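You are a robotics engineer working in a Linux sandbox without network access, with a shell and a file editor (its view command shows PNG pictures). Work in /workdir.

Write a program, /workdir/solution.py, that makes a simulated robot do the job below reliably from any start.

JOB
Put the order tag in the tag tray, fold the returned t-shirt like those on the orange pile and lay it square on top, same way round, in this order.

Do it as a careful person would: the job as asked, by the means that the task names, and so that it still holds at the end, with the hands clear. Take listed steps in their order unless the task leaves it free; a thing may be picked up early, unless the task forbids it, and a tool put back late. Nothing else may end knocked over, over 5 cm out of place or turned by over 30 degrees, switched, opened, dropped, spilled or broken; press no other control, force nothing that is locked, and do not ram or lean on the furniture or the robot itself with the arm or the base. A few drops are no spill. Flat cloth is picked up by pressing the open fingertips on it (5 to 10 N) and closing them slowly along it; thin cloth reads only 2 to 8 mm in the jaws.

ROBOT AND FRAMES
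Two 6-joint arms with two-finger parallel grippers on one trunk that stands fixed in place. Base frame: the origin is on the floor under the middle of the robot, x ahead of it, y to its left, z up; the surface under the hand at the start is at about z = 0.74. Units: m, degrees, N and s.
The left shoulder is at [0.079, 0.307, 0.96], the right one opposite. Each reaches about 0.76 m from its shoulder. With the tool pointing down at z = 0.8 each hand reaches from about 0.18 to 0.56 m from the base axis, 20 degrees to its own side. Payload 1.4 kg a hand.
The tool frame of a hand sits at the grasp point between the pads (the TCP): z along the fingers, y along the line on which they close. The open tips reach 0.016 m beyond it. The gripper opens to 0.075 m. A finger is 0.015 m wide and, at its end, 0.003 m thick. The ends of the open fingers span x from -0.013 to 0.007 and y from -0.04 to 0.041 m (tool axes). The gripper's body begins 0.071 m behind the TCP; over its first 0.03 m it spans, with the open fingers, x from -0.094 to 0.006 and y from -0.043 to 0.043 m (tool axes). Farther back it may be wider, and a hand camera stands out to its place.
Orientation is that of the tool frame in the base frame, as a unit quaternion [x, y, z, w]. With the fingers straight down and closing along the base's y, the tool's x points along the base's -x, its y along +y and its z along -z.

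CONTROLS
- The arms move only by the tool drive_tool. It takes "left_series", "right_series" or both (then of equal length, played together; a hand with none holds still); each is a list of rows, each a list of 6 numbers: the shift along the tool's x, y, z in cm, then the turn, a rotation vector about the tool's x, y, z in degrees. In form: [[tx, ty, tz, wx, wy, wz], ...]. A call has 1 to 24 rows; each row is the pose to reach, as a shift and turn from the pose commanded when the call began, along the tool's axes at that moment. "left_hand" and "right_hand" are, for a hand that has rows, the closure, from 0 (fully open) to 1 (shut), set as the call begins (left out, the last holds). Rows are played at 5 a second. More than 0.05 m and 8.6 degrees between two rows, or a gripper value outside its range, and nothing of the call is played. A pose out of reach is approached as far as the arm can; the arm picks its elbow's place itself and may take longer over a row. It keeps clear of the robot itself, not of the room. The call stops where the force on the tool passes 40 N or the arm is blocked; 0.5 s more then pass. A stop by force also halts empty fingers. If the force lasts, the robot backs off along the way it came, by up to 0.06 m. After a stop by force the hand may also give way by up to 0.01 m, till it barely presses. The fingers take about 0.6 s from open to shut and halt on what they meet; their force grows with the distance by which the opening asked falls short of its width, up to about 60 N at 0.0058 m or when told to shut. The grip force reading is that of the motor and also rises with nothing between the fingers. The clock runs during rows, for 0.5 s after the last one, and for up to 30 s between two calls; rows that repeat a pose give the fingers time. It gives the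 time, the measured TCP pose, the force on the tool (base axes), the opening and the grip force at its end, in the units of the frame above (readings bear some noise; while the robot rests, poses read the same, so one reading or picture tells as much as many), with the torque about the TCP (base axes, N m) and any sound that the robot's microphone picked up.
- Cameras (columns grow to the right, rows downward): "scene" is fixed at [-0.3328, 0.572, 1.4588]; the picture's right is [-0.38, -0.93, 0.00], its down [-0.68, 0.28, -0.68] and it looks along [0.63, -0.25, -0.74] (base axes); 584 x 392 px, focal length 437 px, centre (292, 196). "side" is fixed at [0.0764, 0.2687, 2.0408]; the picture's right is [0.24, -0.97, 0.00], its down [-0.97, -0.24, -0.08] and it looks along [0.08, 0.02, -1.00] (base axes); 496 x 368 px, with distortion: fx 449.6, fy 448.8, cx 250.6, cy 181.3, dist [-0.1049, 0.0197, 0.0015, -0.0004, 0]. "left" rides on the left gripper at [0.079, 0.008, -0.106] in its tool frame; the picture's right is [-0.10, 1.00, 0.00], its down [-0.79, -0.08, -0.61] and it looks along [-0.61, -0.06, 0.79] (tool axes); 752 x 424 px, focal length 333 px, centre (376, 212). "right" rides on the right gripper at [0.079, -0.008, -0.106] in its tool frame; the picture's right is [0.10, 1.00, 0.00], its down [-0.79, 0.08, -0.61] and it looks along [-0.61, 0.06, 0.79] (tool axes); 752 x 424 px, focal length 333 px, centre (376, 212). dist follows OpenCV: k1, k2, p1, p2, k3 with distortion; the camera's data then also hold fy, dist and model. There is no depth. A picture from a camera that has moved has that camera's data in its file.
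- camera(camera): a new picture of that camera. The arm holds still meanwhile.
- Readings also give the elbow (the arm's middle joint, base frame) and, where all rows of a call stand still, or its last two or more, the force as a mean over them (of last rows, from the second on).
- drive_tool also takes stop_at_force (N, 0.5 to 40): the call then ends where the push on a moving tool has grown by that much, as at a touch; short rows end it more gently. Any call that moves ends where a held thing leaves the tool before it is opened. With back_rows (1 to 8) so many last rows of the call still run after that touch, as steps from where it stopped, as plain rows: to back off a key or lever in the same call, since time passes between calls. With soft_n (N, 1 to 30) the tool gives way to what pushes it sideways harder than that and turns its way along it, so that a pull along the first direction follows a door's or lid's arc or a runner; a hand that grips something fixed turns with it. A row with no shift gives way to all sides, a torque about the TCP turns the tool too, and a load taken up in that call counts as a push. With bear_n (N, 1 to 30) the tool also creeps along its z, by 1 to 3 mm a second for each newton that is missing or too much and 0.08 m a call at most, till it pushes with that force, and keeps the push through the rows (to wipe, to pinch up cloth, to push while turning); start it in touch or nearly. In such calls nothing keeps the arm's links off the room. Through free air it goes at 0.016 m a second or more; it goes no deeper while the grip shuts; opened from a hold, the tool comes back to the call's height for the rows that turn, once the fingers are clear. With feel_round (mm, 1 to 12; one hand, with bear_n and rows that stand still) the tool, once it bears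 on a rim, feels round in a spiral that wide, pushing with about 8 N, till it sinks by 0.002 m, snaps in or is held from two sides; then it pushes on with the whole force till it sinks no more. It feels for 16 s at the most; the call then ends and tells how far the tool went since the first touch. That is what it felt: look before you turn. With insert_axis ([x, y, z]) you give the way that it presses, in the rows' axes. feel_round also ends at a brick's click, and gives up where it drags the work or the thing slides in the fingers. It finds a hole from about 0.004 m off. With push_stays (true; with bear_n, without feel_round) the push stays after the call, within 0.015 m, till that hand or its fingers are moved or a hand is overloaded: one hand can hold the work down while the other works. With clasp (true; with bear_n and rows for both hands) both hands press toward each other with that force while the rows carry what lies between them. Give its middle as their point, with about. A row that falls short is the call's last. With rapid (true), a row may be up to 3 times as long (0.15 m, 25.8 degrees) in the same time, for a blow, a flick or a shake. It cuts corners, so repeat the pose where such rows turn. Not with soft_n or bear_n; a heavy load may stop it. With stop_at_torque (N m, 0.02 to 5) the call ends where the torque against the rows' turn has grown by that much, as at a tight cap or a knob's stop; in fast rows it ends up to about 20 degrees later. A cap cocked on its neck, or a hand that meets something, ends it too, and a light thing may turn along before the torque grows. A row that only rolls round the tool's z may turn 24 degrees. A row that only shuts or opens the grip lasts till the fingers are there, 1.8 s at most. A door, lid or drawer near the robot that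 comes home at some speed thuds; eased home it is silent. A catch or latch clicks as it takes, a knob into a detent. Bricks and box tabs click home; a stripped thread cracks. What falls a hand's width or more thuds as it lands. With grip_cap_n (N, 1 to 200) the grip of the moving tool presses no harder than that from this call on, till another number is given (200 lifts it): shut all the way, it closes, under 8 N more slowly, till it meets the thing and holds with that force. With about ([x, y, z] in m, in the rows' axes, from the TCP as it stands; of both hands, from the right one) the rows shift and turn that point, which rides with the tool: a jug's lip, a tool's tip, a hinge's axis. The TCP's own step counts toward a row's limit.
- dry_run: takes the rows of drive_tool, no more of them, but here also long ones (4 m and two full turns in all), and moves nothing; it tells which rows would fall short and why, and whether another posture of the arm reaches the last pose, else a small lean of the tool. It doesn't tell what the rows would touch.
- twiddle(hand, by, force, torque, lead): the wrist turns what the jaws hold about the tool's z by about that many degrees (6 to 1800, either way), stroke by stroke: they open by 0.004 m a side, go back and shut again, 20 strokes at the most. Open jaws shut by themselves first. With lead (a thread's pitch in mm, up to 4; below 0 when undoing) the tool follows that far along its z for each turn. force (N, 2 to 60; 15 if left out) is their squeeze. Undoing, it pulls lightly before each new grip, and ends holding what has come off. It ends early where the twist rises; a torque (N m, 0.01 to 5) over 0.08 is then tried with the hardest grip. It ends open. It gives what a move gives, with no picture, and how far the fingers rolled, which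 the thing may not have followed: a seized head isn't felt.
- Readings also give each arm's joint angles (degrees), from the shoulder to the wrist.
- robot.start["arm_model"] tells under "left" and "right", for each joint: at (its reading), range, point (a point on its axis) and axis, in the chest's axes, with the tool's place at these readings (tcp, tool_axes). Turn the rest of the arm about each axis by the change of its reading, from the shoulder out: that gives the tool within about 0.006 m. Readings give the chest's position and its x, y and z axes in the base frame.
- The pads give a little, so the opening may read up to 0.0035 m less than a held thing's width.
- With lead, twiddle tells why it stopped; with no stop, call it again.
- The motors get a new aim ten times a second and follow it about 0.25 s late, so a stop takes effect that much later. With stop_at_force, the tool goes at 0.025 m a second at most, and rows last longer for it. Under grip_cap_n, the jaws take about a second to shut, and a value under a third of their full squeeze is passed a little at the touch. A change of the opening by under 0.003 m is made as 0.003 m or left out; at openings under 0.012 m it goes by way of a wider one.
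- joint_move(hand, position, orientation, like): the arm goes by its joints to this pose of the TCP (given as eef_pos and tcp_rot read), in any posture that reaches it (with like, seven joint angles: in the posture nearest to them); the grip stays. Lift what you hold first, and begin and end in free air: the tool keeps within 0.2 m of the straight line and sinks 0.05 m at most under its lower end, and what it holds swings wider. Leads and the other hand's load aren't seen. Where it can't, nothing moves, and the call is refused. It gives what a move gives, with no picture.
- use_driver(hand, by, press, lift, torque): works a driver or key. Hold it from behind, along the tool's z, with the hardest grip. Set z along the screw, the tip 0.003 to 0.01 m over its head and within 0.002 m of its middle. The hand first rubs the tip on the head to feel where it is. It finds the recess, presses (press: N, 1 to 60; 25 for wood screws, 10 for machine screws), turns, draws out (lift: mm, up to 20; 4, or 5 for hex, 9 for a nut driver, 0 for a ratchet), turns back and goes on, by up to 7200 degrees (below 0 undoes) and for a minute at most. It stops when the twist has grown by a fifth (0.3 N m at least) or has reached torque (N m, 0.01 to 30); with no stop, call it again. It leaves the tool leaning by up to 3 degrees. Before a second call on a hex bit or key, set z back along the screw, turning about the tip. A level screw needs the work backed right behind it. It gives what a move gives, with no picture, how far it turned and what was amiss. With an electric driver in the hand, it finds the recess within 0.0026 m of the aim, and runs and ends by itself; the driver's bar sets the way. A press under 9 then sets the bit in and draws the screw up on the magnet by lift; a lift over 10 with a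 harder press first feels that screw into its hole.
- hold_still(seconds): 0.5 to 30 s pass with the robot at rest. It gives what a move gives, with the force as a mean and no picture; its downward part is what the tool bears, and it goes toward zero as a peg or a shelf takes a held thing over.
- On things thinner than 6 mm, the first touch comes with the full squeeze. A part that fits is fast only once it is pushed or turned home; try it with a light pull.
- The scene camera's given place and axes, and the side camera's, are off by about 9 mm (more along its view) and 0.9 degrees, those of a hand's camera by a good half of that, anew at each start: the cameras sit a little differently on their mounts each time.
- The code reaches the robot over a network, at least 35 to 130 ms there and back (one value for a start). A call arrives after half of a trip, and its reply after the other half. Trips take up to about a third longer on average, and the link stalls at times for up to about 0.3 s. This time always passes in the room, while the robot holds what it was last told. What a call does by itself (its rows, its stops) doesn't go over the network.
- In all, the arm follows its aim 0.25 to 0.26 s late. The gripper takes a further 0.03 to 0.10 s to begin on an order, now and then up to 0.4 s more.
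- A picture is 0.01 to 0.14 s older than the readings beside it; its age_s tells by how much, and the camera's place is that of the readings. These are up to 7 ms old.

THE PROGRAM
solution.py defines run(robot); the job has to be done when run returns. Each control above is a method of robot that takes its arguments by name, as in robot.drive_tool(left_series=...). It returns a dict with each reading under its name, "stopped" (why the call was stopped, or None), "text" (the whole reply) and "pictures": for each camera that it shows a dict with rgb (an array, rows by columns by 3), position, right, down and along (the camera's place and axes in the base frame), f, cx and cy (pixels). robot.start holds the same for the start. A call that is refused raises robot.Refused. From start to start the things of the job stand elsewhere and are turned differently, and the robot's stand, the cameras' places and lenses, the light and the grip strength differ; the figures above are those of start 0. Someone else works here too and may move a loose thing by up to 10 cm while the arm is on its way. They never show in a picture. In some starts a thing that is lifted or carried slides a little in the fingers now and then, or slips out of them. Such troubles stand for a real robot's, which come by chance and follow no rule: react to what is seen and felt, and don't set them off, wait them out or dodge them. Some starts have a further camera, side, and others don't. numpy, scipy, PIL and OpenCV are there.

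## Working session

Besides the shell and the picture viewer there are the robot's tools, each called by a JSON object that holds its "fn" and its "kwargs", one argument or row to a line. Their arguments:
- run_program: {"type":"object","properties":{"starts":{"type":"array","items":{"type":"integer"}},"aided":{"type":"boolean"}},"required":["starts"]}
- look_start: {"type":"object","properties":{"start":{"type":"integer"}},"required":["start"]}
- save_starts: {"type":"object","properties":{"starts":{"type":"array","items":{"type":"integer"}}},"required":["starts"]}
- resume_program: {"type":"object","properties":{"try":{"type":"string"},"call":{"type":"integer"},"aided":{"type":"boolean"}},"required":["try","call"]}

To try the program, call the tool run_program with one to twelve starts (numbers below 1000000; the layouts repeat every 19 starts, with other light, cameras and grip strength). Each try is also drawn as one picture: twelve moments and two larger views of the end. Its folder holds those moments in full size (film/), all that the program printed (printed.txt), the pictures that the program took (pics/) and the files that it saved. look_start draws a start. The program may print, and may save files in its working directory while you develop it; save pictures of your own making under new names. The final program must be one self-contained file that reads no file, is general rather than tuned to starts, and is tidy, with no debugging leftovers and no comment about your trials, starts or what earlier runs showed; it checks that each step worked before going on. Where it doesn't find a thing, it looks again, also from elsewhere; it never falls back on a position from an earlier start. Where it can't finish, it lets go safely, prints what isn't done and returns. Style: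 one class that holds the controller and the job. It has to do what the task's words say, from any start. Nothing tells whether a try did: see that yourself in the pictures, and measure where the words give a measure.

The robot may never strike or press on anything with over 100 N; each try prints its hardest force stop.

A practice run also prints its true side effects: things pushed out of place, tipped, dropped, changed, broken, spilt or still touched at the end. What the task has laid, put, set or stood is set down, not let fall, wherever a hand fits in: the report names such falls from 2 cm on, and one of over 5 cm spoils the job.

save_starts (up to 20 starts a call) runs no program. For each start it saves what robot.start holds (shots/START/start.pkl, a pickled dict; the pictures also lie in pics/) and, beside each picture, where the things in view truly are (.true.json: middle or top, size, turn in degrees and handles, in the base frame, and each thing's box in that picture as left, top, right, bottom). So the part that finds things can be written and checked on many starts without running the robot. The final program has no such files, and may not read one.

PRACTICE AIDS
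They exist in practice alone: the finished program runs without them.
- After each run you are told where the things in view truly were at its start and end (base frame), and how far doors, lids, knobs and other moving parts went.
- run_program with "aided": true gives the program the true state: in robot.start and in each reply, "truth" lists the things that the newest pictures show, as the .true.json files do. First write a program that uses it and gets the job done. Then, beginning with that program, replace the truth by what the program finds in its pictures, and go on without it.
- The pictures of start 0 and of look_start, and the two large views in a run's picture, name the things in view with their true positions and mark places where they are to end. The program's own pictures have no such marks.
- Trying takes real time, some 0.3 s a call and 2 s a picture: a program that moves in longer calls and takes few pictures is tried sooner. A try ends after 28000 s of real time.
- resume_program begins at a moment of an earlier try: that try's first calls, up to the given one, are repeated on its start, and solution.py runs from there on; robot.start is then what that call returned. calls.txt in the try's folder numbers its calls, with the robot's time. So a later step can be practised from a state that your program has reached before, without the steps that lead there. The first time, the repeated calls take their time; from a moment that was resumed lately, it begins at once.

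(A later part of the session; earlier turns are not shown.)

View /workdir/tmp/m.png

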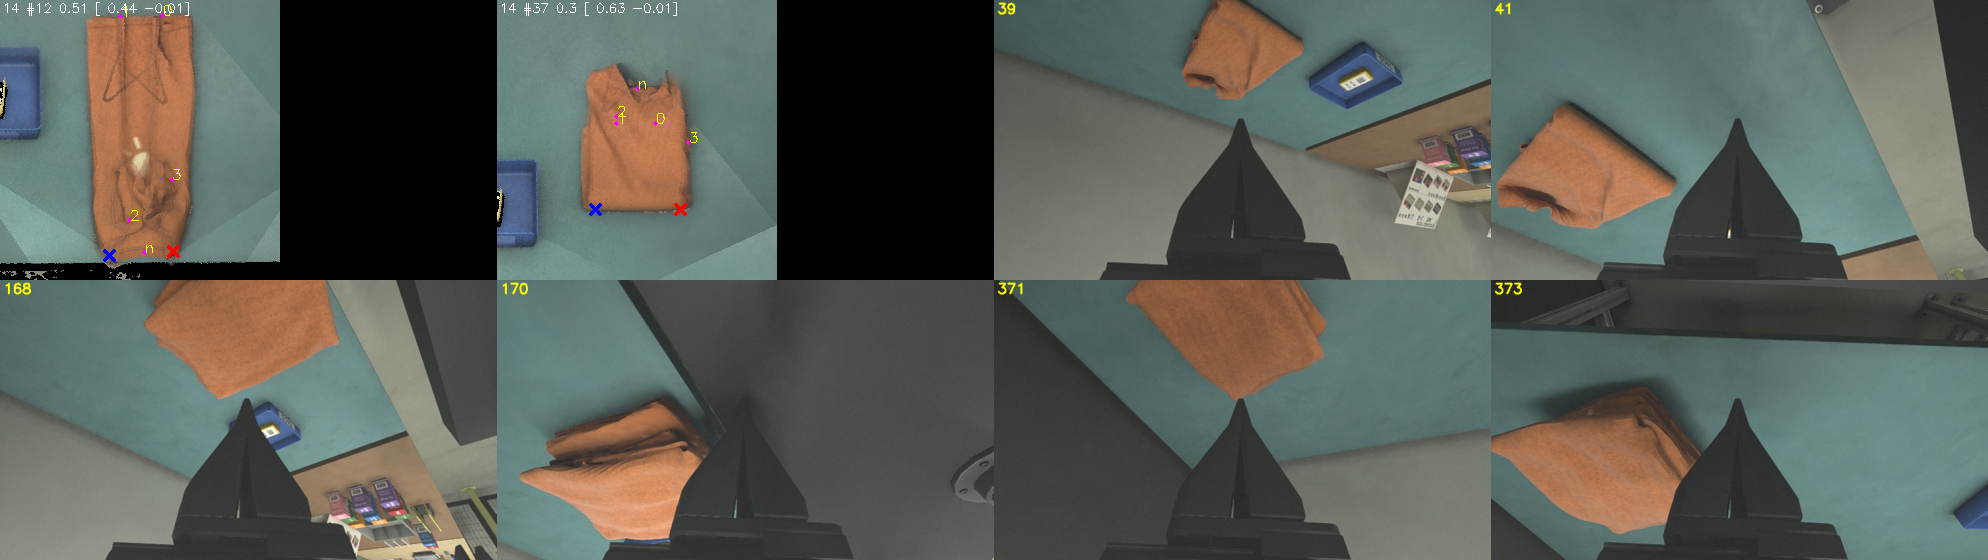

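```bash
cd /workdir && ls && wc -l src/*.py && cat mk.sh && cat src/a_motion.py
```

```text
__pycache__
dev
mk.sh
pics
runs
shots
solution.py
src
src_v1
src_v2
start0
tmp
   360 src/a_motion.py
   297 src/b_seeing.py
   114 src/c_tag.py
   440 src/d_cloth.py
    91 src/e_fold.py
   243 src/f_pile.py
     1 src/s14.py
     6 src/x1.py
    10 src/x10.py
    28 src/x2.py
    16 src/x3.py
    29 src/x4.py
    22 src/x5.py
    20 src/x6.py
     6 src/x7.py
    17 src/x8.py
    19 src/x9.py
    65 src/z_dev.py
  1784 total
#!/bin/bash
cd /workdir; cat src/[a-h]_*.py src/z_dev.py "$@" > solution.py; python -m py_compile solution.py
"""Put the order tag in its tray, then spread, fold and pile the returned t-shirt."""
import functools
import itertools

import cv2
import numpy as np
from scipy.spatial.transform import Rotation

# The robot: lengths in m, angles in degrees.
HANDS = ('left', 'right')
BASE = {'left': np.array([0.06, 0.3, 0.96]), 'right': np.array([0.06, -0.3, 0.96])}
TOOL_DOWN = np.diag([-1.0, 1.0, -1.0])
UP = np.array([0.0, 0.0, 1.0])
WRIST = np.array([-0.044, 0.0, -0.1663])
JOINT_LOW = np.array([-134.0, -84.0, 38.0, -84.0, -84.0, -113.0])
JOINT_HIGH = np.array([134.0, 114.0, 170.0, 84.0, 84.0, 113.0])
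FINGER_TIP = 0.015
FULL_OPENING = 0.075
# Balls (x, y, z, radius in the tool frame) round the gripper's rail, camera and wrist.
TOOL_BALLS = np.array([[-0.044, 0.0, -0.105, 0.045], [-0.044, 0.065, -0.1, 0.032], [-0.044, -0.065, -0.1, 0.032],
                       [0.079, 0.0, -0.106, 0.027], [-0.044, 0.0, -0.166, 0.05]])
# Corners of the shut fingers' end, and of the fingers where they are widest, in the tool frame.
FINGER_END = np.array([[x, y, 0.016] for x in (-0.013, 0.007) for y in (-0.003, 0.003)])
FINGER_BODY = np.array([[x, y, -0.055] for x in (-0.08, 0.007) for y in (-0.034, 0.034)])
# Boxes are (x, y, turn, length, width, bottom, top).
MOUNTING_PLATE = (0.052, 0.0, 0.0, 0.225, 0.83, 0.84, 0.9)
MAST = (-0.05, 0.0, 0.0, 0.22, 0.14, 0.0, 2.0)

# The things of the job: length, width, height.
TABLE_Z = 0.74
SIZES = {'tray': (0.15, 0.14, 0.035), 'tag': (0.062, 0.04, 0.018), 'pile': (0.212, 0.182, 0.058)}
CORNER_RADIUS = {'tray': 0.01, 'tag': 0.002, 'pile': 0.02}
PILE_FOOT = np.array([0.229, 0.189])
PILE_GYRATION = 0.068  # how far from its middle the table's friction acts on it
PILE_SUN = (-0.052, 0.0)  # the print on the top shirt; the collar is towards x

# Half the outline of the spread t-shirt: along it from the hem, and across it from its middle line.
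HALF_SHIRT = np.array([[0.0, 0.157], [0.25, 0.157], [0.248, 0.2], [0.338, 0.234], [0.385, 0.125], [0.432, 0.052]])
SHIRT = np.vstack([HALF_SHIRT, [[0.423, 0.0]], HALF_SHIRT[::-1] * [1, -1]])
SHIRT_LENGTH = 0.432
FOLD_AT = 0.0915  # from the middle line to the folded sides
COLLAR_END = np.array([[0.405, FOLD_AT], [0.432, 0.052], [0.423, 0.0], [0.432, -0.052], [0.405, -FOLD_AT]])
STRIP = np.vstack([[0.0, FOLD_AT], COLLAR_END, [0.0, -FOLD_AT]])
PACKET = np.vstack([[0.212, FOLD_AT], COLLAR_END, [0.212, -FOLD_AT]])

CELL = 0.0025
PINCH_REACH = 0.63
HIGH_REACH = 0.7
HANG_HEIGHT = 0.53
MOST_LAYS = 16
MOST_PUSHES = 24
PUSH_FRICTION = 0.35
PUSH_COST = 0.005  # what a push has to gain to be worth it
SLIDE_PRESS = 16  # N

# What a pixel shows.
OTHER, TABLE, TRAY, CLOTH, TAG, PRINT = range(6)
COLOUR = {'tray': TRAY, 'tag': TAG, 'pile': CLOTH}


class ShirtFolder:
    """Two-armed controller and the job that it does."""

    def __init__(self, robot):
        self.robot = robot
        self.reading = robot.start
        self.command = {hand: self.read_pose(hand) for hand in HANDS}
        self.holding = dict.fromkeys(HANDS, False)
        self.fixed_cameras = [name for name in robot.start['pictures'] if name not in HANDS]
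        # Per camera: its turn and shift on the mount, then the offsets of its arm's joints.
        self.errors = {name: np.zeros(12) for name in (*HANDS, *self.fixed_cameras)}
        self.places = {}
        self.table = None
        self.chance = np.random.default_rng(0)

    # ------------------------------------------------------------------ geometry

    @staticmethod
    def turn(axis, angle):
        """Rotation matrix about the x, y or z axis (0, 1 or 2)."""
        cos, sin = np.cos(np.radians(angle)), np.sin(np.radians(angle))
        i, j = (axis + 1) % 3, (axis + 2) % 3
        matrix = np.eye(3)
        matrix[i, i], matrix[i, j], matrix[j, i], matrix[j, j] = cos, -sin, sin, cos
        return matrix

    @staticmethod
    def direction(angle):
        return np.array([np.cos(np.radians(angle)), np.sin(np.radians(angle))])

    @staticmethod
    def bearing(vector):
        return np.degrees(np.arctan2(vector[1], vector[0]))

    @staticmethod
    def wrap(angle, period=360):
        return (angle + period / 2) % period - period / 2

    @staticmethod
    def point(xy, height):
        """The point at a height above the table."""
        return np.array([xy[0], xy[1], TABLE_Z + height])

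    @staticmethod
    def between(first, second, share):
        """The pose a share of the way from one pose to another."""
        turn = Rotation.from_matrix(first[1].T @ second[1]).as_rotvec()
        return first[0] + share * (second[0] - first[0]), first[1] @ Rotation.from_rotvec(share * turn).as_matrix()

    @staticmethod
    def angle_between(first, second):
        return np.degrees(np.arccos(np.clip((np.trace(first.T @ second) - 1) / 2, -1, 1)))

    def to_base(self, place, local):
        """Points of the frame at place (x, y, turn), in the base frame."""
        return np.asarray(local) @ self.turn(2, place[2])[:2, :2].T + np.asarray(place[:2])

    def to_local(self, place, points):
        return (np.asarray(points)[..., :2] - np.asarray(place[:2])) @ self.turn(2, place[2])[:2, :2]

    def outside(self, box, points):
        """How far points lie outside a box's footprint; negative within it."""
        excess = np.abs(self.to_local(box, points)) - np.array(box[3:5]) / 2
        return np.linalg.norm(np.maximum(excess, 0), axis=-1) + np.minimum(excess.max(axis=-1), 0)

    def box_of(self, thing):
        length, width, height = SIZES[thing]
        return (*self.places[thing], length, width, TABLE_Z, TABLE_Z + height)

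    def obstacles(self):
        return [self.box_of(thing) for thing in ('tray', 'pile') if thing in self.places]

    # ---------------------------------------------------------------- kinematics

    def attitude(self, heading, tilt=0.0):
        """Fingers down, tilted towards a heading and closing level, across it."""
        return self.turn(2, heading) @ self.turn(1, -tilt) @ TOOL_DOWN

    def azimuth(self, hand, position):
        return self.bearing(np.asarray(position[:2]) - BASE[hand][:2])

    @staticmethod
    def radius(hand, positions):
        return np.linalg.norm(np.asarray(positions)[..., :2] - BASE[hand][:2], axis=-1)

    def joints_for(self, hand, position, axes):
        """The six joint angles of a pose, or None beyond the arm's length."""
        wrist = position + axes @ WRIST - BASE[hand]
        swing = self.bearing(wrist)
        local = self.turn(2, -swing) @ axes @ TOOL_DOWN
        pitch = np.arctan2(local[0, 2], local[2, 2])
        out = np.hypot(wrist[0], wrist[1]) - 0.02 + 0.074 * np.sin(pitch)
        up = wrist[2] + 0.074 * np.cos(pitch)
        upper, fore = 0.264, np.hypot(0.245, 0.06)
        cosine = (out ** 2 + up ** 2 - upper ** 2 - fore ** 2) / (2 * upper * fore)
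        if abs(cosine) > 1:
            return None
        bend = np.arccos(cosine)
        shoulder = np.arctan2(out, up) - np.arctan2(fore * np.sin(bend), upper + fore * cosine)
        elbow = bend + np.arctan2(0.06, 0.245)
        return np.array([swing, *np.degrees([shoulder, elbow, pitch + np.pi - shoulder - elbow,
                                             -np.arcsin(np.clip(local[1, 2], -1, 1)),
                                             np.arctan2(local[1, 0], local[1, 1])])])

    def chain(self, hand, joints):
        """Elbow, end of the forearm and tool pose at these joint angles."""
        axes = self.turn(2, joints[0])
        shoulder = BASE[hand] + 0.02 * axes[:, 0]
        axes = axes @ self.turn(1, joints[1])
        elbow = shoulder + 0.264 * axes[:, 2]
        axes = axes @ self.turn(1, joints[2] - 90)
        forearm = elbow + axes @ [0.245, 0.0, 0.06]
        axes = axes @ self.turn(1, joints[3] - 90)
        wrist = forearm - 0.074 * axes[:, 2]
        axes = axes @ self.turn(0, joints[4]) @ self.turn(2, joints[5]) @ TOOL_DOWN
        return elbow, forearm, (wrist - axes @ WRIST, axes)

    def offset(self, hand, pose, sign):
        """A pose as read turned into the true one (sign 1), or back (sign -1)."""
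        joints = self.joints_for(hand, *pose)
        return pose if joints is None else self.chain(hand, joints + sign * self.errors[hand][6:])[2]

    def read_pose(self, hand):
        return (np.array(self.reading[hand + '_eef_pos'], float),
                Rotation.from_quat(self.reading[hand + '_tcp_rot']).as_matrix())

    def actual(self, hand):
        return self.offset(hand, self.read_pose(hand), 1)

    def aimed(self, hand):
        return self.offset(hand, self.command[hand], 1)

    def within_joints(self, hand, position, axes):
        joints = self.joints_for(hand, position, axes)
        return joints is not None and (joints > JOINT_LOW).all() and (joints < JOINT_HIGH).all()

    def reaches(self, hand, position, axes):
        """Whether the arm can take a pose with its gripper's body clear of the room."""
        if not self.within_joints(hand, position, axes):
            return False
        centres, radii = position + TOOL_BALLS[:, :3] @ axes.T, TOOL_BALLS[:, 3]
        if (centres[:, 2] - radii).min() < TABLE_Z + 0.008:
            return False
        for box in [MOUNTING_PLATE, MAST] + self.obstacles():
            rise = np.maximum(0, np.maximum(centres[:, 2] - box[6], box[5] - centres[:, 2]))
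            if (rise < radii + 0.005).any() and (
                    np.hypot(np.maximum(self.outside(box, centres), 0), rise) < radii + 0.005).any():
                return False
        return True

    def lean(self, hand, position, axes):
        """The pose with these axes leaned in the arm's plane as little as it needs, or None."""
        position = np.asarray(position, float)
        plane = self.turn(2, self.azimuth(hand, position))
        for angle in itertools.chain([0], *((step, -step) for step in range(2, 42, 2)), range(42, 126, 2)):
            leaned = plane @ self.turn(1, -angle) @ plane.T @ axes
            if self.reaches(hand, position, leaned):
                return position, leaned
        return None

    def stance(self, hand, position, roll=0.0, tilt=0.0):
        """The most upright pose at a position, rolled away from the arm's plane, or None."""
        return self.lean(hand, position,
                         self.attitude(self.azimuth(hand, position), tilt) @ self.turn(2, -roll))

    def level_stance(self, hand, position, headings, most_tilt=38):
        """The first pose with level fingertips, at one of the headings, that also has room above."""
        for heading in headings:
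            for tilt in sorted(range(-38, most_tilt + 1, 2), key=abs):
                axes = self.attitude(heading, tilt)
                if all(self.reaches(hand, position + rise * UP, axes) for rise in (-0.004, 0.04)):
                    return position, axes
        return None

    def balls(self, hand, pose):
        elbow, forearm, _ = self.chain(hand, self.joints_for(hand, *pose))
        arm = [[*(elbow + share * (forearm - elbow)), 0.055] for share in (0, 0.33, 0.66)] + [[*forearm, 0.075]]
        tool = np.c_[pose[0] + TOOL_BALLS[:, :3] @ pose[1].T, TOOL_BALLS[:, 3]]
        return np.vstack([arm, tool, [*(pose[0] - 0.03 * pose[1][:, 2]), 0.035]])

    def arms_gap(self, poses):
        """The room between the two arms at these poses."""
        left, right = (self.balls(hand, poses[hand]) for hand in HANDS)
        return (np.linalg.norm(left[:, None, :3] - right[:, :3], axis=2) - left[:, None, 3] - right[:, 3]).min()

    # -------------------------------------------------------------------- motion

    def call(self, control, **arguments):
        reply = getattr(self.robot, control)(**arguments)
        if 'left_eef_pos' in reply:
            self.reading = reply
        return reply

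    def rows_through(self, ways, speed):
        """Poses, a fifth of a second apart, that lead the hands through their waypoints together."""
        now = {hand: self.aimed(hand) for hand in ways}
        rows = {hand: [now[hand]] for hand in ways}
        stride, swing = speed / 5, 8.2 * max(1.0, speed / 0.24)

        def steps(first, second, slack):
            return int(np.ceil(max(1e-6, *(max(np.linalg.norm(second[hand][0] - first[hand][0]) / (slack * stride),
                                               self.angle_between(first[hand][1], second[hand][1]) / swing)
                                           for hand in ways))))

        for waypoints in zip(*ways.values()):
            if any(pose is None for pose in waypoints):
                raise RuntimeError('a place is out of reach')
            goal = dict(zip(ways, waypoints))
            count = steps(now, goal, 1.0)
            for step in range(1, count + 1):
                last = {hand: rows[hand][-1] for hand in ways}
                poses = {hand: self.between(now[hand], goal[hand], step / count) for hand in ways}
                if step < count:
                    poses = {hand: self.lean(hand, *pose) or pose for hand, pose in poses.items()}
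                parts = steps(last, poses, 1.001)
                for hand in ways:
                    rows[hand] += [self.between(last[hand], poses[hand], (part + 1) / parts) for part in range(parts)]
            now = goal
        return {hand: poses[1:] for hand, poses in rows.items()}

    def move(self, ways, speed=0.235, opening=None, lag=0.035, **options):
        """Lead hands through waypoints; whether they got to the end."""
        rows = self.rows_through(ways, speed)
        if speed > 0.24:
            options['rapid'] = True
        for start in range(0, len(next(iter(rows.values()))), 24):
            arguments = dict(options)
            for hand, poses in rows.items():
                position, axes = self.command[hand]
                poses = [self.offset(hand, pose, -1) for pose in poses[start:start + 24]]
                arguments[hand + '_series'] = [
                    [*(100 * axes.T @ (spot - position)).tolist(),
                     *Rotation.from_matrix(axes.T @ turned).as_rotvec(degrees=True).tolist()] for spot, turned in poses]
                if opening is not None:
                    arguments[hand + '_hand'] = 1 - opening / FULL_OPENING
                self.command[hand] = poses[-1]
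            stopped = self.call('drive_tool', **arguments)['stopped']
            if not all([self.keep_track(hand, stopped, 'bear_n' in options, lag) for hand in rows]):
                return False
        return True

    def keep_track(self, hand, stopped, bearing, lag):
        """Square the remembered command with the readings; False if the call fell short."""
        command, read = self.command[hand], self.read_pose(hand)
        if bearing and not stopped:
            way = command[1][:, 2]
            self.command[hand] = command[0] + way * (way @ (read[0] - command[0]) + 0.005), command[1]
        elif stopped or np.linalg.norm(command[0] - read[0]) > lag or self.angle_between(command[1], read[1]) > 10:
            self.command[hand] = read
            return False
        elif not self.holding[hand] and read[0][2] > TABLE_Z + 0.05:
            self.command[hand] = self.between(command, read, 0.2)
        return True

    def set_jaws(self, hands, opening, **options):
        return self.move({hand: [self.aimed(hand)] for hand in hands}, opening=opening, **options)

    def way_over(self, hand, goal, height):
        """Waypoints to a pose: up to a height, round the shoulder and down."""
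        start = self.aimed(hand)
        ends = [self.lean(hand, np.array([*pose[0][:2], max(pose[0][2], TABLE_Z + height)]), pose[1]) or pose
                for pose in (start, goal)]
        first, last = (self.joints_for(hand, *pose) for pose in ends)
        way = [ends[0]]
        for share in (0.25, 0.5, 0.75) if first is not None and last is not None else ():
            position, axes = self.chain(hand, first + share * (last - first))[2]
            position[2] = max(position[2], TABLE_Z + height)
            way.append(self.lean(hand, position, axes) or (position, axes))
        return [pose for pose, before in zip(way + [ends[1], goal], [start] + way + [ends[1]])
                if pose is goal or np.linalg.norm(pose[0] - before[0]) > 0.002
                or self.angle_between(pose[1], before[1]) > 1]

    def travel(self, hand, goal, height=0.13, opening=None, speed=0.4):
        """Take an empty hand to a pose, moving the other one aside if it is in the way."""
        if goal is None:
            raise RuntimeError('a place is out of reach')
        other = self.other(hand)
        for _ in range(2):
            way = self.way_over(hand, goal, height)
            if not self.holding[other] and min(
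                    self.arms_gap({hand: pose, other: self.aimed(other)}) for pose in way) < 0.04:
                self.move({other: self.way_over(other, self.rest_pose(other), 0.2)}, speed)
            if self.move({hand: way}, speed, opening):
                return
        raise RuntimeError('an arm is held up on its way')

    @staticmethod
    def other(hand):
        return HANDS[hand == 'left']

    def raised(self, hand, azimuth, radius, height, roll=0.0, tilt=0.0):
        """A pose in the air, given round the shoulder."""
        return self.stance(hand, self.point(BASE[hand][:2] + radius * self.direction(azimuth), height), roll, tilt)

    def rest_pose(self, hand):
        return self.raised(hand, 45 if hand == 'left' else -45, 0.24, 0.3)

    def rest(self, hands=HANDS):
        for hand in hands:
            self.travel(hand, self.rest_pose(hand), 0.2)
```

```bash
cd /workdir && cat src/b_seeing.py src/c_tag.py
```

```text
    # -------------------------------------------------------------------- seeing

    @staticmethod
    def classify(rgb):
        """What each pixel shows, going by its hue against the table's, and its redness."""
        image = cv2.GaussianBlur(rgb.astype(np.float32), (0, 0), 1.0) + 4
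        red, blue = np.log(image[..., 0] / image[..., 1]), np.log(image[..., 2] / image[..., 1])
        teal = (red < -0.14) & (np.abs(blue) < 0.15) & (image[..., 1] > 50)
        table_red, table_blue, table_green = (
            [np.median(channel[teal]) for channel in (red, blue, image[..., 1])] if teal.sum() > 500
            else (-0.23, -0.02, 110))
        red, blue = red - table_red - 0.23, blue - table_blue - 0.02
        labels = np.full(red.shape, OTHER, np.uint8)
        labels[(red < -0.125) & (np.abs(blue) < 0.2) & (image[..., 1] > 30)] = TABLE
        labels[(blue > 0.15) & (red < 0)] = TRAY
        labels[(red > 0.09) & (blue < -0.1)] = CLOTH
        bright = image[..., 1] > 1.08 * table_green
        labels[(red > 0) & (red < 0.24) & (blue < -0.1) & bright] = PRINT
        labels[(blue < -0.33) & (red > -0.15) & (red < 0.16) & (image[..., 1] > 0.85 * table_green)] = TAG
        return labels, red

    def shoot(self, camera):
        """A new picture with what is needed to place its camera."""
        picture = self.call('camera', camera=camera)['pictures'][camera]
        labels, red = self.classify(picture['rgb'])
        return {'camera': camera, 'labels': labels, 'red': red, 'rgb': picture['rgb'],
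                'focal': np.array([picture['f'], picture.get('fy') or picture['f']]),
                'centre': np.array([picture['cx'], picture['cy']]), 'dist': picture.get('dist'),
                'position': np.array(picture['position']),
                'axes': np.array([picture['right'], picture['down'], picture['along']]),
                'tool': self.read_pose(camera) if camera in HANDS else None}

    def eye(self, view, errors=None):
        """The true position and axes of a picture's camera."""
        errors = self.errors[view['camera']] if errors is None else errors
        turn = Rotation.from_rotvec(errors[:3], degrees=True).as_matrix()
        if view['tool'] is None:
            return view['position'] + errors[3:6], view['axes'] @ turn.T
        read, read_axes = view['tool']
        position, axes = self.chain(view['camera'], self.joints_for(view['camera'], read, read_axes) + errors[6:])[2]
        return (position + axes @ (read_axes.T @ (view['position'] - read) + errors[3:6]),
                view['axes'] @ (axes @ turn @ read_axes.T).T)

    def pixels_of(self, view, points):
        """Where points appear in a picture; far outside it if they lie behind the camera."""
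        position, axes = self.eye(view)
        local = (np.asarray(points) - position) @ axes.T
        flat = local[..., :2] / np.maximum(local[..., 2:], 1e-3)
        if view['dist'] is not None:
            k1, k2, p1, p2, k3 = view['dist']
            x, y = flat[..., 0], flat[..., 1]
            square = np.minimum(x * x + y * y, 1.5)
            gain = 1 + square * (k1 + square * (k2 + square * k3))
            flat = np.stack([x * gain + 2 * p1 * x * y + p2 * (square + 2 * x * x),
                             y * gain + p1 * (square + 2 * y * y) + 2 * p2 * x * y], -1)
        return np.clip(flat * view['focal'] + view['centre'], -5000, 5000)

    @staticmethod
    def rays_of(view, pixels):
        """Pixels as undistorted rays in the camera's axes."""
        flat = (np.asarray(pixels, float).reshape(-1, 2) - view['centre']) / view['focal']
        if view['dist'] is not None and len(flat):
            flat = cv2.undistortPoints(flat[:, None], np.eye(3), np.array(view['dist'], float))[:, 0]
        return np.c_[flat, np.ones(len(flat))]

    def on_plane(self, view, rays, height):
        """Where rays meet the level plane at a height above the table."""
        position, axes = self.eye(view)
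        rays = rays @ axes
        return position[:2] + rays[:, :2] * (TABLE_Z + height - position[2]) / np.minimum(rays[:, 2:], -0.02)

    def sample(self, view, image, grid, height, border=0):
        """An image of a view, read at a grid of places in a level plane."""
        pixels = self.pixels_of(view, np.dstack([grid, np.full(grid.shape[:2], TABLE_Z + height)])).astype(np.float32)
        mode = cv2.INTER_NEAREST if image.dtype == np.uint8 else cv2.INTER_LINEAR
        return cv2.remap(image, pixels, None, mode, borderValue=border)

    @staticmethod
    def grid(low, high, step):
        return np.dstack(np.meshgrid(np.arange(low[0], high[0], step), np.arange(low[1], high[1], step), indexing='ij'))

    @staticmethod
    def morph(mask, operation, size):
        kernel = cv2.getStructuringElement(cv2.MORPH_ELLIPSE, (size, size))
        return cv2.morphologyEx(mask.astype(np.uint8), operation, kernel) > 0

    @staticmethod
    def outlines(mask):
        contours = cv2.findContours(mask.astype(np.uint8), cv2.RETR_EXTERNAL, cv2.CHAIN_APPROX_NONE)[0]
        return [contour[:, 0] for contour in contours]

    @staticmethod
    def thinned(points, count):
        return points[::max(1, int(np.ceil(len(points) / count)))]

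    def solid(self, thing, place):
        """Points round the foot and the top of a thing that stands at a place."""
        (length, width, height), radius = SIZES[thing], CORNER_RADIUS[thing]
        rim = self.direction(np.arange(15, 360, 30)).T
        rim = self.to_base(place, np.sign(rim) * (np.array([length, width]) / 2 - radius) + 1.035 * radius * rim)
        return np.vstack([np.c_[rim, np.full(len(rim), TABLE_Z + rise)] for rise in (0, height)])

    def blobs(self, view, thing):
        """Patches of a thing's colour on the table: their middles, areas and edges against the table."""
        labels = view['labels']
        mask = (labels == CLOTH) | (labels == PRINT) if thing == 'pile' else labels == COLOUR[thing]
        backdrop = (labels == TABLE) | ((labels == TRAY) & (thing == 'tag'))
        backdrop = self.morph(self.morph(backdrop, cv2.MORPH_OPEN, 3), cv2.MORPH_DILATE, 9)
        backdrop[:3], backdrop[-3:], backdrop[:, :3], backdrop[:, -3:] = False, False, False, False
        found = []
        for outline in self.outlines(self.morph(mask, cv2.MORPH_CLOSE, 5)):
            edge = outline[backdrop[outline[:, 1], outline[:, 0]]]
            if len(edge) < max(15, 0.25 * len(outline)):
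                continue
            plan = self.on_plane(view, self.rays_of(view, outline), SIZES[thing][2] / 2)
            middle = (plan.min(axis=0) + plan.max(axis=0)) / 2
            area = cv2.contourArea(cv2.convexHull(plan.astype(np.float32))) / np.prod(SIZES[thing][:2])
            if self.outside(self.table, middle) < 0.02 and 0.25 < area < 4:
                found.append({'middle': middle, 'whole': len(edge) / len(outline), 'plan': plan,
                              'rays': self.rays_of(view, self.thinned(edge, 50)),
                              'sun': self.sun_in(view, outline, SIZES[thing][2]) if thing == 'pile' else None})
        return found

    def sun_in(self, view, outline, height):
        """The ray to the print's disc, if it shows whole within an outline."""
        for patch in self.outlines(self.morph(view['labels'] == PRINT, cv2.MORPH_OPEN, 3)):
            if len(patch) < 12 or cv2.pointPolygonTest(outline, patch.mean(axis=0), False) < 0:
                continue
            rays = self.rays_of(view, patch)
            plan = self.on_plane(view, rays, height).astype(np.float32)
            area, radius = cv2.contourArea(plan), cv2.minEnclosingCircle(plan * 1000)[1] / 1000
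            if 0.02 < radius < 0.034 and area > 0.66 * np.pi * radius ** 2:
                return rays.mean(axis=0)
        return None

    def shape_misfit(self, view, eye, thing, place, blob):
        """How many pixels a patch's edge, and the print in it, lie from where a thing at a place has them."""
        local = (self.solid(thing, place) - eye[0]) @ eye[1].T
        flat = local[:, :2] / np.maximum(local[:, 2:], 0.02)
        hull = flat[cv2.convexHull(flat.astype(np.float32), returnPoints=False)[:, 0]]
        normals = (np.roll(hull, -1, axis=0) - hull) @ [[0, -1], [1, 0]]
        normals /= np.linalg.norm(normals, axis=1, keepdims=True) + 1e-12
        misses = (blob['rays'][:, :2] @ normals.T - (hull * normals).sum(axis=1)).max(axis=1) * view['focal'][0] + 0.5
        if blob['sun'] is None:
            return misses
        sun = eye[1] @ (self.point(self.to_base(place, PILE_SUN), SIZES[thing][2]) - eye[0])
        return np.r_[misses, np.tile((blob['sun'][:2] - sun[:2] / max(sun[2], 0.02)) * view['focal'], 20)]

    def table_rim(self, view):
        """Rays along the borders of the table's colour that no thing of the job makes."""
        labels = view['labels']
        keep = ~self.morph(self.morph((labels == TRAY) | (labels == TAG) | (view['red'] > 0.3), cv2.MORPH_OPEN, 3),
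                           cv2.MORPH_DILATE, 15)
        keep[:4], keep[-4:], keep[:, :4], keep[:, -4:] = False, False, False, False
        rim = [outline for outline in self.outlines(self.morph(labels == TABLE, cv2.MORPH_OPEN, 5)) if len(outline) > 150]
        rim = np.vstack(rim + [np.zeros((0, 2), int)])
        rays = self.rays_of(view, rim[keep[rim[:, 1], rim[:, 0]]])
        return self.thinned(rays[np.abs(self.rim_misfit(view, self.eye(view), self.table, rays)) < 30], 150)

    def rim_misfit(self, view, eye, table, rays):
        """How many pixels the rays pass from the nearest edge of the table."""
        corners = self.to_base(table, np.array([[1, 1], [1, -1], [-1, -1], [-1, 1]]) * np.array(table[3:5]) / 2)
        corners = (np.c_[corners, np.full(4, TABLE_Z)] - eye[0]) @ eye[1].T
        lines = np.cross(corners, np.roll(corners, -1, axis=0))
        misses = rays @ (lines / np.linalg.norm(lines[:, :2], axis=1, keepdims=True)).T * view['focal'][0] + 0.5
        return misses[np.arange(len(rays)), np.abs(misses).argmin(axis=1)]

    @staticmethod
    def adjust(start, spread, terms, scales):
        """Robust least squares. Terms are (indices, function of those values, weight); spread is the prior's."""
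        values = np.array(start, float)
        for scale in scales:
            normal, slope = np.diag(spread ** -2.0), (values - start) / spread ** 2
            for indices, misfit, weight in terms:
                residual = misfit(values[indices])
                nudges = np.diag(1e-3 * spread[indices])
                jacobian = np.stack([(misfit(values[indices] + nudge) - residual) / nudge.sum() for nudge in nudges], 1)
                jacobian[np.abs(jacobian * spread[indices]).max(axis=1) > 1000] = 0
                weights = weight / (1 + (residual / scale) ** 2) ** 2
                normal[np.ix_(indices, indices)] += jacobian.T @ (weights[:, None] * jacobian)
                slope[indices] += jacobian.T @ (weights * residual)
            values -= np.linalg.solve(normal, slope)
        return values

    def find_table(self, views):
        """The rectangle that holds the most of the table's colour and the least else."""
        grid = self.grid((-0.6, -1.3), (1.4, 1.3), 0.01)
        seen = np.array([self.sample(view, view['labels'], grid, 0, 255) for view in views])
        score = np.clip((seen == TABLE).sum(axis=0) - 0.6 * (seen == OTHER).sum(axis=0), -1, 1)
        points, score = grid[score != 0], score[score != 0]
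        best = (0, None)
        for turn in np.arange(-45.0, 45.0):
            cells = np.round(self.to_local((0, 0, turn), points) * 100).astype(int) + 200
            limits = np.array([[0, 400], [0, 400]])
            for axis in (0, 1, 0, 1):
                within = (cells[:, 1 - axis] >= limits[1 - axis, 0]) & (cells[:, 1 - axis] <= limits[1 - axis, 1])
                gains = score[within] if limits.max() < 400 else np.maximum(score[within], 0) - 0.1
                total = np.cumsum(np.bincount(cells[within, axis], gains, 400))
                end = (total - np.minimum.accumulate(total)).argmax()
                limits[axis] = end - total[end::-1].argmin() + 1, end
            gain = total[end] - total[:end + 1].min()
            if gain > best[0]:
                best = gain, (*self.to_base((0, 0, turn), limits.mean(axis=1) / 100 - 2), turn,
                              *(np.diff(limits)[:, 0] + 1) / 100)
        if best[0] < 1000:
            raise RuntimeError('the table is not to be seen')
        self.table = np.array(best[1])

    def sightings(self, views, thing, near, within=0.09):
        """For each view that shows it, the patch of a thing that is near a place."""
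        found = []
        for view in views:
            blobs = [blob for blob in self.blobs(view, thing) if np.linalg.norm(blob['middle'] - near[:2]) < within]
            if blobs:
                found.append((view, max(blobs, key=lambda blob: len(blob['plan']))))
        return found

    def locate(self, views, thing, tolerance=1.5):
        """Find a thing where its shape best explains the pictures; whether it was found."""
        middles = []
        for blob in sorted((blob for view in views for blob in self.blobs(view, thing)), key=lambda blob: -blob['whole']):
            if all(np.linalg.norm(blob['middle'] - middle) > 0.07 for middle in middles):
                middles.append(blob['middle'])
        best = (15, None)
        for middle in middles[:4]:
            terms = [(np.arange(3), lambda place, view=view, eye=self.eye(view), blob=blob:
                      self.shape_misfit(view, eye, thing, place, blob), 1.0)
                     for view, blob in self.sightings(views, thing, middle)]
            for turn in range(0, 360 if thing == 'pile' else 180, 45):
                place = self.adjust([*middle, turn], np.array([0.05, 0.05, 60]), terms,
                                    np.geomspace(40, 2 * tolerance, 9))
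                support = sum((1 / (1 + (misfit(place) / tolerance) ** 2)).sum() for _, misfit, _ in terms)
                if support > best[0]:
                    best = support, place
        if best[1] is not None:
            self.places[thing] = best[1]
        return best[1] is not None

    def calibrate(self, views):
        """Fit the joints' offsets, the cameras' mounts, the table and the things to all pictures at once."""
        names = [*self.errors, *self.places, 'table']
        blocks = [*(np.zeros(12) for _ in self.errors), *self.places.values(), self.table]
        spreads = ([[0.5] * 3 + [0.005] * 3 + [2.0] * 6 if name in HANDS else [0.9] * 3 + [0.01] * 3 + [1.0] * 6
                    for name in self.errors] + [[0.04, 0.04, 20]] * len(self.places) + [[0.04, 0.04, 4, 0.06, 0.06]])
        index = dict(zip(names, np.split(np.arange(sum(map(len, blocks))), np.cumsum([len(b) for b in blocks]))))
        terms = []
        for view in views:
            rays = self.table_rim(view)
            if len(rays):
                terms.append((np.r_[index[view['camera']], index['table']], lambda values, view=view, rays=rays:
                              self.rim_misfit(view, self.eye(view, values[:12]), values[12:], rays), 0.03))
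        for thing, place in self.places.items():
            for view, blob in self.sightings(views, thing, place):
                terms.append((np.r_[index[view['camera']], index[thing]],
                              lambda values, view=view, thing=thing, blob=blob: self.shape_misfit(
                                  view, self.eye(view, values[:12]), thing, values[12:], blob),
                              0.03 if thing == 'pile' else 0.08))
        values = self.adjust(np.concatenate(blocks), np.concatenate(spreads), terms, np.geomspace(40, 2.5, 14))
        self.errors = {name: values[index[name]] for name in self.errors}
        self.places = {thing: values[index[thing]] for thing in self.places}
        self.table = values[index['table']]

    def lookout(self, hand, target, swing=0.0, distance=0.3, height=0.3, roll=0.0):
        """A pose from which a hand's camera sees a place on the table past the fingers."""
        radius = np.clip(self.radius(hand, target) - distance, 0.17, 0.4)
        limits = (-62, 115) if hand == 'left' else (-115, 62)
        tilt = self.bearing((height, self.radius(hand, target) - radius)) - self.bearing((height, distance))
        return self.raised(hand, np.clip(self.azimuth(hand, target) + swing, *limits), radius, height, roll, max(tilt, 0))

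    def peek(self, hand, pose):
        self.travel(hand, pose, 0.18, opening=0.0)
        return self.shoot(hand)

    def survey(self):
        """Look all round, find the table, the tray, the tag and the pile, and calibrate on them."""
        self.move({hand: [self.rest_pose(hand)] for hand in HANDS}, opening=0.0)
        views = [self.shoot(camera) for camera in (*self.fixed_cameras, *HANDS)]
        for hand, side in zip(HANDS, (1, -1)):
            views += [self.peek(hand, self.raised(hand, side * azimuth, 0.2, 0.3)) for azimuth in (70, 5, -45)]
            self.rest([hand])
        self.find_table(views)
        for thing in SIZES:
            self.locate(views, thing, 8)
        for hand in HANDS:
            targets = sorted([place[:2] for place in self.places.values()] + [np.array(self.table[:2])],
                             key=lambda target: self.azimuth(hand, target))
            for target, roll in zip(targets, itertools.cycle((35, -35))):
                if self.radius(hand, target) < 0.85:
                    views.append(self.peek(hand, self.lookout(hand, target, -roll / 2, 0.08, 0.19, roll)))
                    views.append(self.peek(hand, self.lookout(hand, target, roll / 4, 0.25, 0.36, -roll / 2)))
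            self.rest([hand])
        for tolerance in (8, 2):
            for thing in SIZES:
                self.locate(views, thing, tolerance)
            self.calibrate(views)
        return views

    def nearer_hand(self, place):
        return min(HANDS, key=lambda hand: self.radius(hand, place[:2]))

    def look_for(self, thing):
        """Find a thing afresh: where it was last seen, else all round."""
        if thing in self.places:
            place = self.places[thing]
            hand = self.nearer_hand(place)
            views = [self.peek(hand, self.lookout(hand, place, swing, 0.14, 0.26, -2 * swing)) for swing in (-10, 10)]
            if self.locate(views, thing):
                return
        views = []
        for hand, side in zip(HANDS, (1, -1)):
            views += [self.peek(hand, self.raised(hand, side * azimuth, radius, 0.3))
                      for azimuth, radius in ((-50, 0.2), (-20, 0.33), (10, 0.2), (40, 0.33), (80, 0.2))]
            self.rest([hand])
        if not self.locate(views + [self.shoot(camera) for camera in self.fixed_cameras], thing):
            raise RuntimeError(f'the {thing} is not to be seen')

    # ------------------------------------------------------------------- the tag

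    def grip_width(self, hand):
        return self.reading[hand + '_grip_width']

    def correct(self, hand, pose):
        """A pose shifted to make up for how far the hand now trails its command."""
        miss = self.aimed(hand)[0] - self.actual(hand)[0]
        return pose[0] + np.clip(miss, -0.008, 0.008), pose[1]

    def tag_grasp(self, hands):
        """The hand and pose that take the tag most squarely, across its width if possible."""
        tag, options = self.places['tag'], []
        for hand, quarter in itertools.product(hands, range(4)):
            heading = tag[2] + 90 * quarter
            pose = self.level_stance(hand, self.point(tag, 0.02), [heading])
            if pose is None:
                continue
            fingers = tag[:2] + np.outer([-0.042, 0.042], self.direction(heading + 90))
            cramped = max(0, 0.012 - min(self.outside(box, fingers).min() for box in self.obstacles()))
            cost = (self.angle_between(pose[1], self.attitude(heading)) + 40 * (quarter % 2) + 5000 * cramped
                    + 0.1 * abs(self.wrap(heading - self.azimuth(hand, tag)))
                    + 500 * max(0, self.radius(hand, self.places['tray'][:2]) - 0.55))
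            options.append((cost, hand, pose))
        if not options:
            raise RuntimeError('the tag is out of reach')
        return min(options, key=lambda option: option[0])[1:]

    def pick_tag(self):
        """The hand that now holds the tag, or None."""
        hand = self.tag_grasp(HANDS)[0]
        for _ in range(4):
            before = self.places['tag']
            position, axes = self.tag_grasp([hand])[1]
            self.travel(hand, self.lean(hand, position + 0.06 * UP, axes), 0.1, FULL_OPENING, 0.235)
            if not self.locate([self.shoot(hand)], 'tag'):
                return None
            after = self.places['tag']
            if np.linalg.norm(after[:2] - before[:2]) < 0.012 and abs(self.wrap(after[2] - before[2], 180)) < 8:
                break
        position = self.point(self.places['tag'], 0.02)
        self.move({hand: [(position + 0.035 * UP, axes)]}, 0.1)
        if self.move({hand: [self.correct(hand, (position, axes))]}, 0.08):
            self.set_jaws([hand], 0.0, grip_cap_n=25)
        self.holding[hand] = 0.03 < self.grip_width(hand) < 0.068
        if self.holding[hand]:
            return hand
        self.set_jaws([hand], FULL_OPENING)
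        return None

    def tray_stance(self, hand, grasp):
        """A pose that sets the tag down in the tray, leaning as nearly as possible as in the grasp."""
        tray, options = self.places['tray'], []
        inward = -self.direction(self.azimuth(hand, tray))
        for shift, turn in itertools.product((0.0, 0.018), range(-90, 91, 15)):
            axes = self.turn(2, self.azimuth(hand, tray) + turn - self.bearing(grasp[:, 1]) + 90) @ grasp
            pose = self.lean(hand, self.point(tray[:2] + shift * inward, 0.026), axes)
            if pose is not None:
                lean = self.angle_between(axes, pose[1])
                options.append((lean + 100 * shift + 0.02 * abs(turn),
                                (pose[0] + 0.02 * np.sin(np.radians(lean)) * UP, pose[1])))
        if not options:
            raise RuntimeError('the tray is out of reach')
        return min(options, key=lambda option: option[0])[1]

    def carry_tag(self, hand):
        grasp, width = self.aimed(hand)[1], self.grip_width(hand)
        for _ in range(4):
            before = self.places['tray']
            position, axes = self.tray_stance(hand, grasp)
            above = self.lean(hand, self.point(position, 0.075), axes)
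            if not self.move({hand: self.way_over(hand, above, 0.075)}, 0.15) or self.grip_width(hand) < 0.02:
                break
            if not self.locate([self.shoot(camera) for camera in (hand, *self.fixed_cameras)], 'tray'):
                self.places['tray'] = before
            if np.linalg.norm(self.places['tray'][:2] - before[:2]) < 0.015:
                self.move({hand: [self.correct(hand, (position, axes))]}, 0.08)
                break
        self.holding[hand] = False
        self.set_jaws([hand], min(FULL_OPENING, width + 0.014))
        position, axes = self.aimed(hand)
        self.move({hand: [self.lean(hand, self.point(position, 0.1), axes)]}, 0.15)

    def put_tag_in_tray(self):
        for _ in range(6):
            self.look_for('tray')
            self.look_for('tag')
            if self.outside(self.box_of('tray'), self.places['tag']) < -0.02:
                return
            hand = self.pick_tag()
            if hand:
                self.carry_tag(hand)
                self.places['tag'] = self.places['tray']
        raise RuntimeError('the tag is not in the tray')
```

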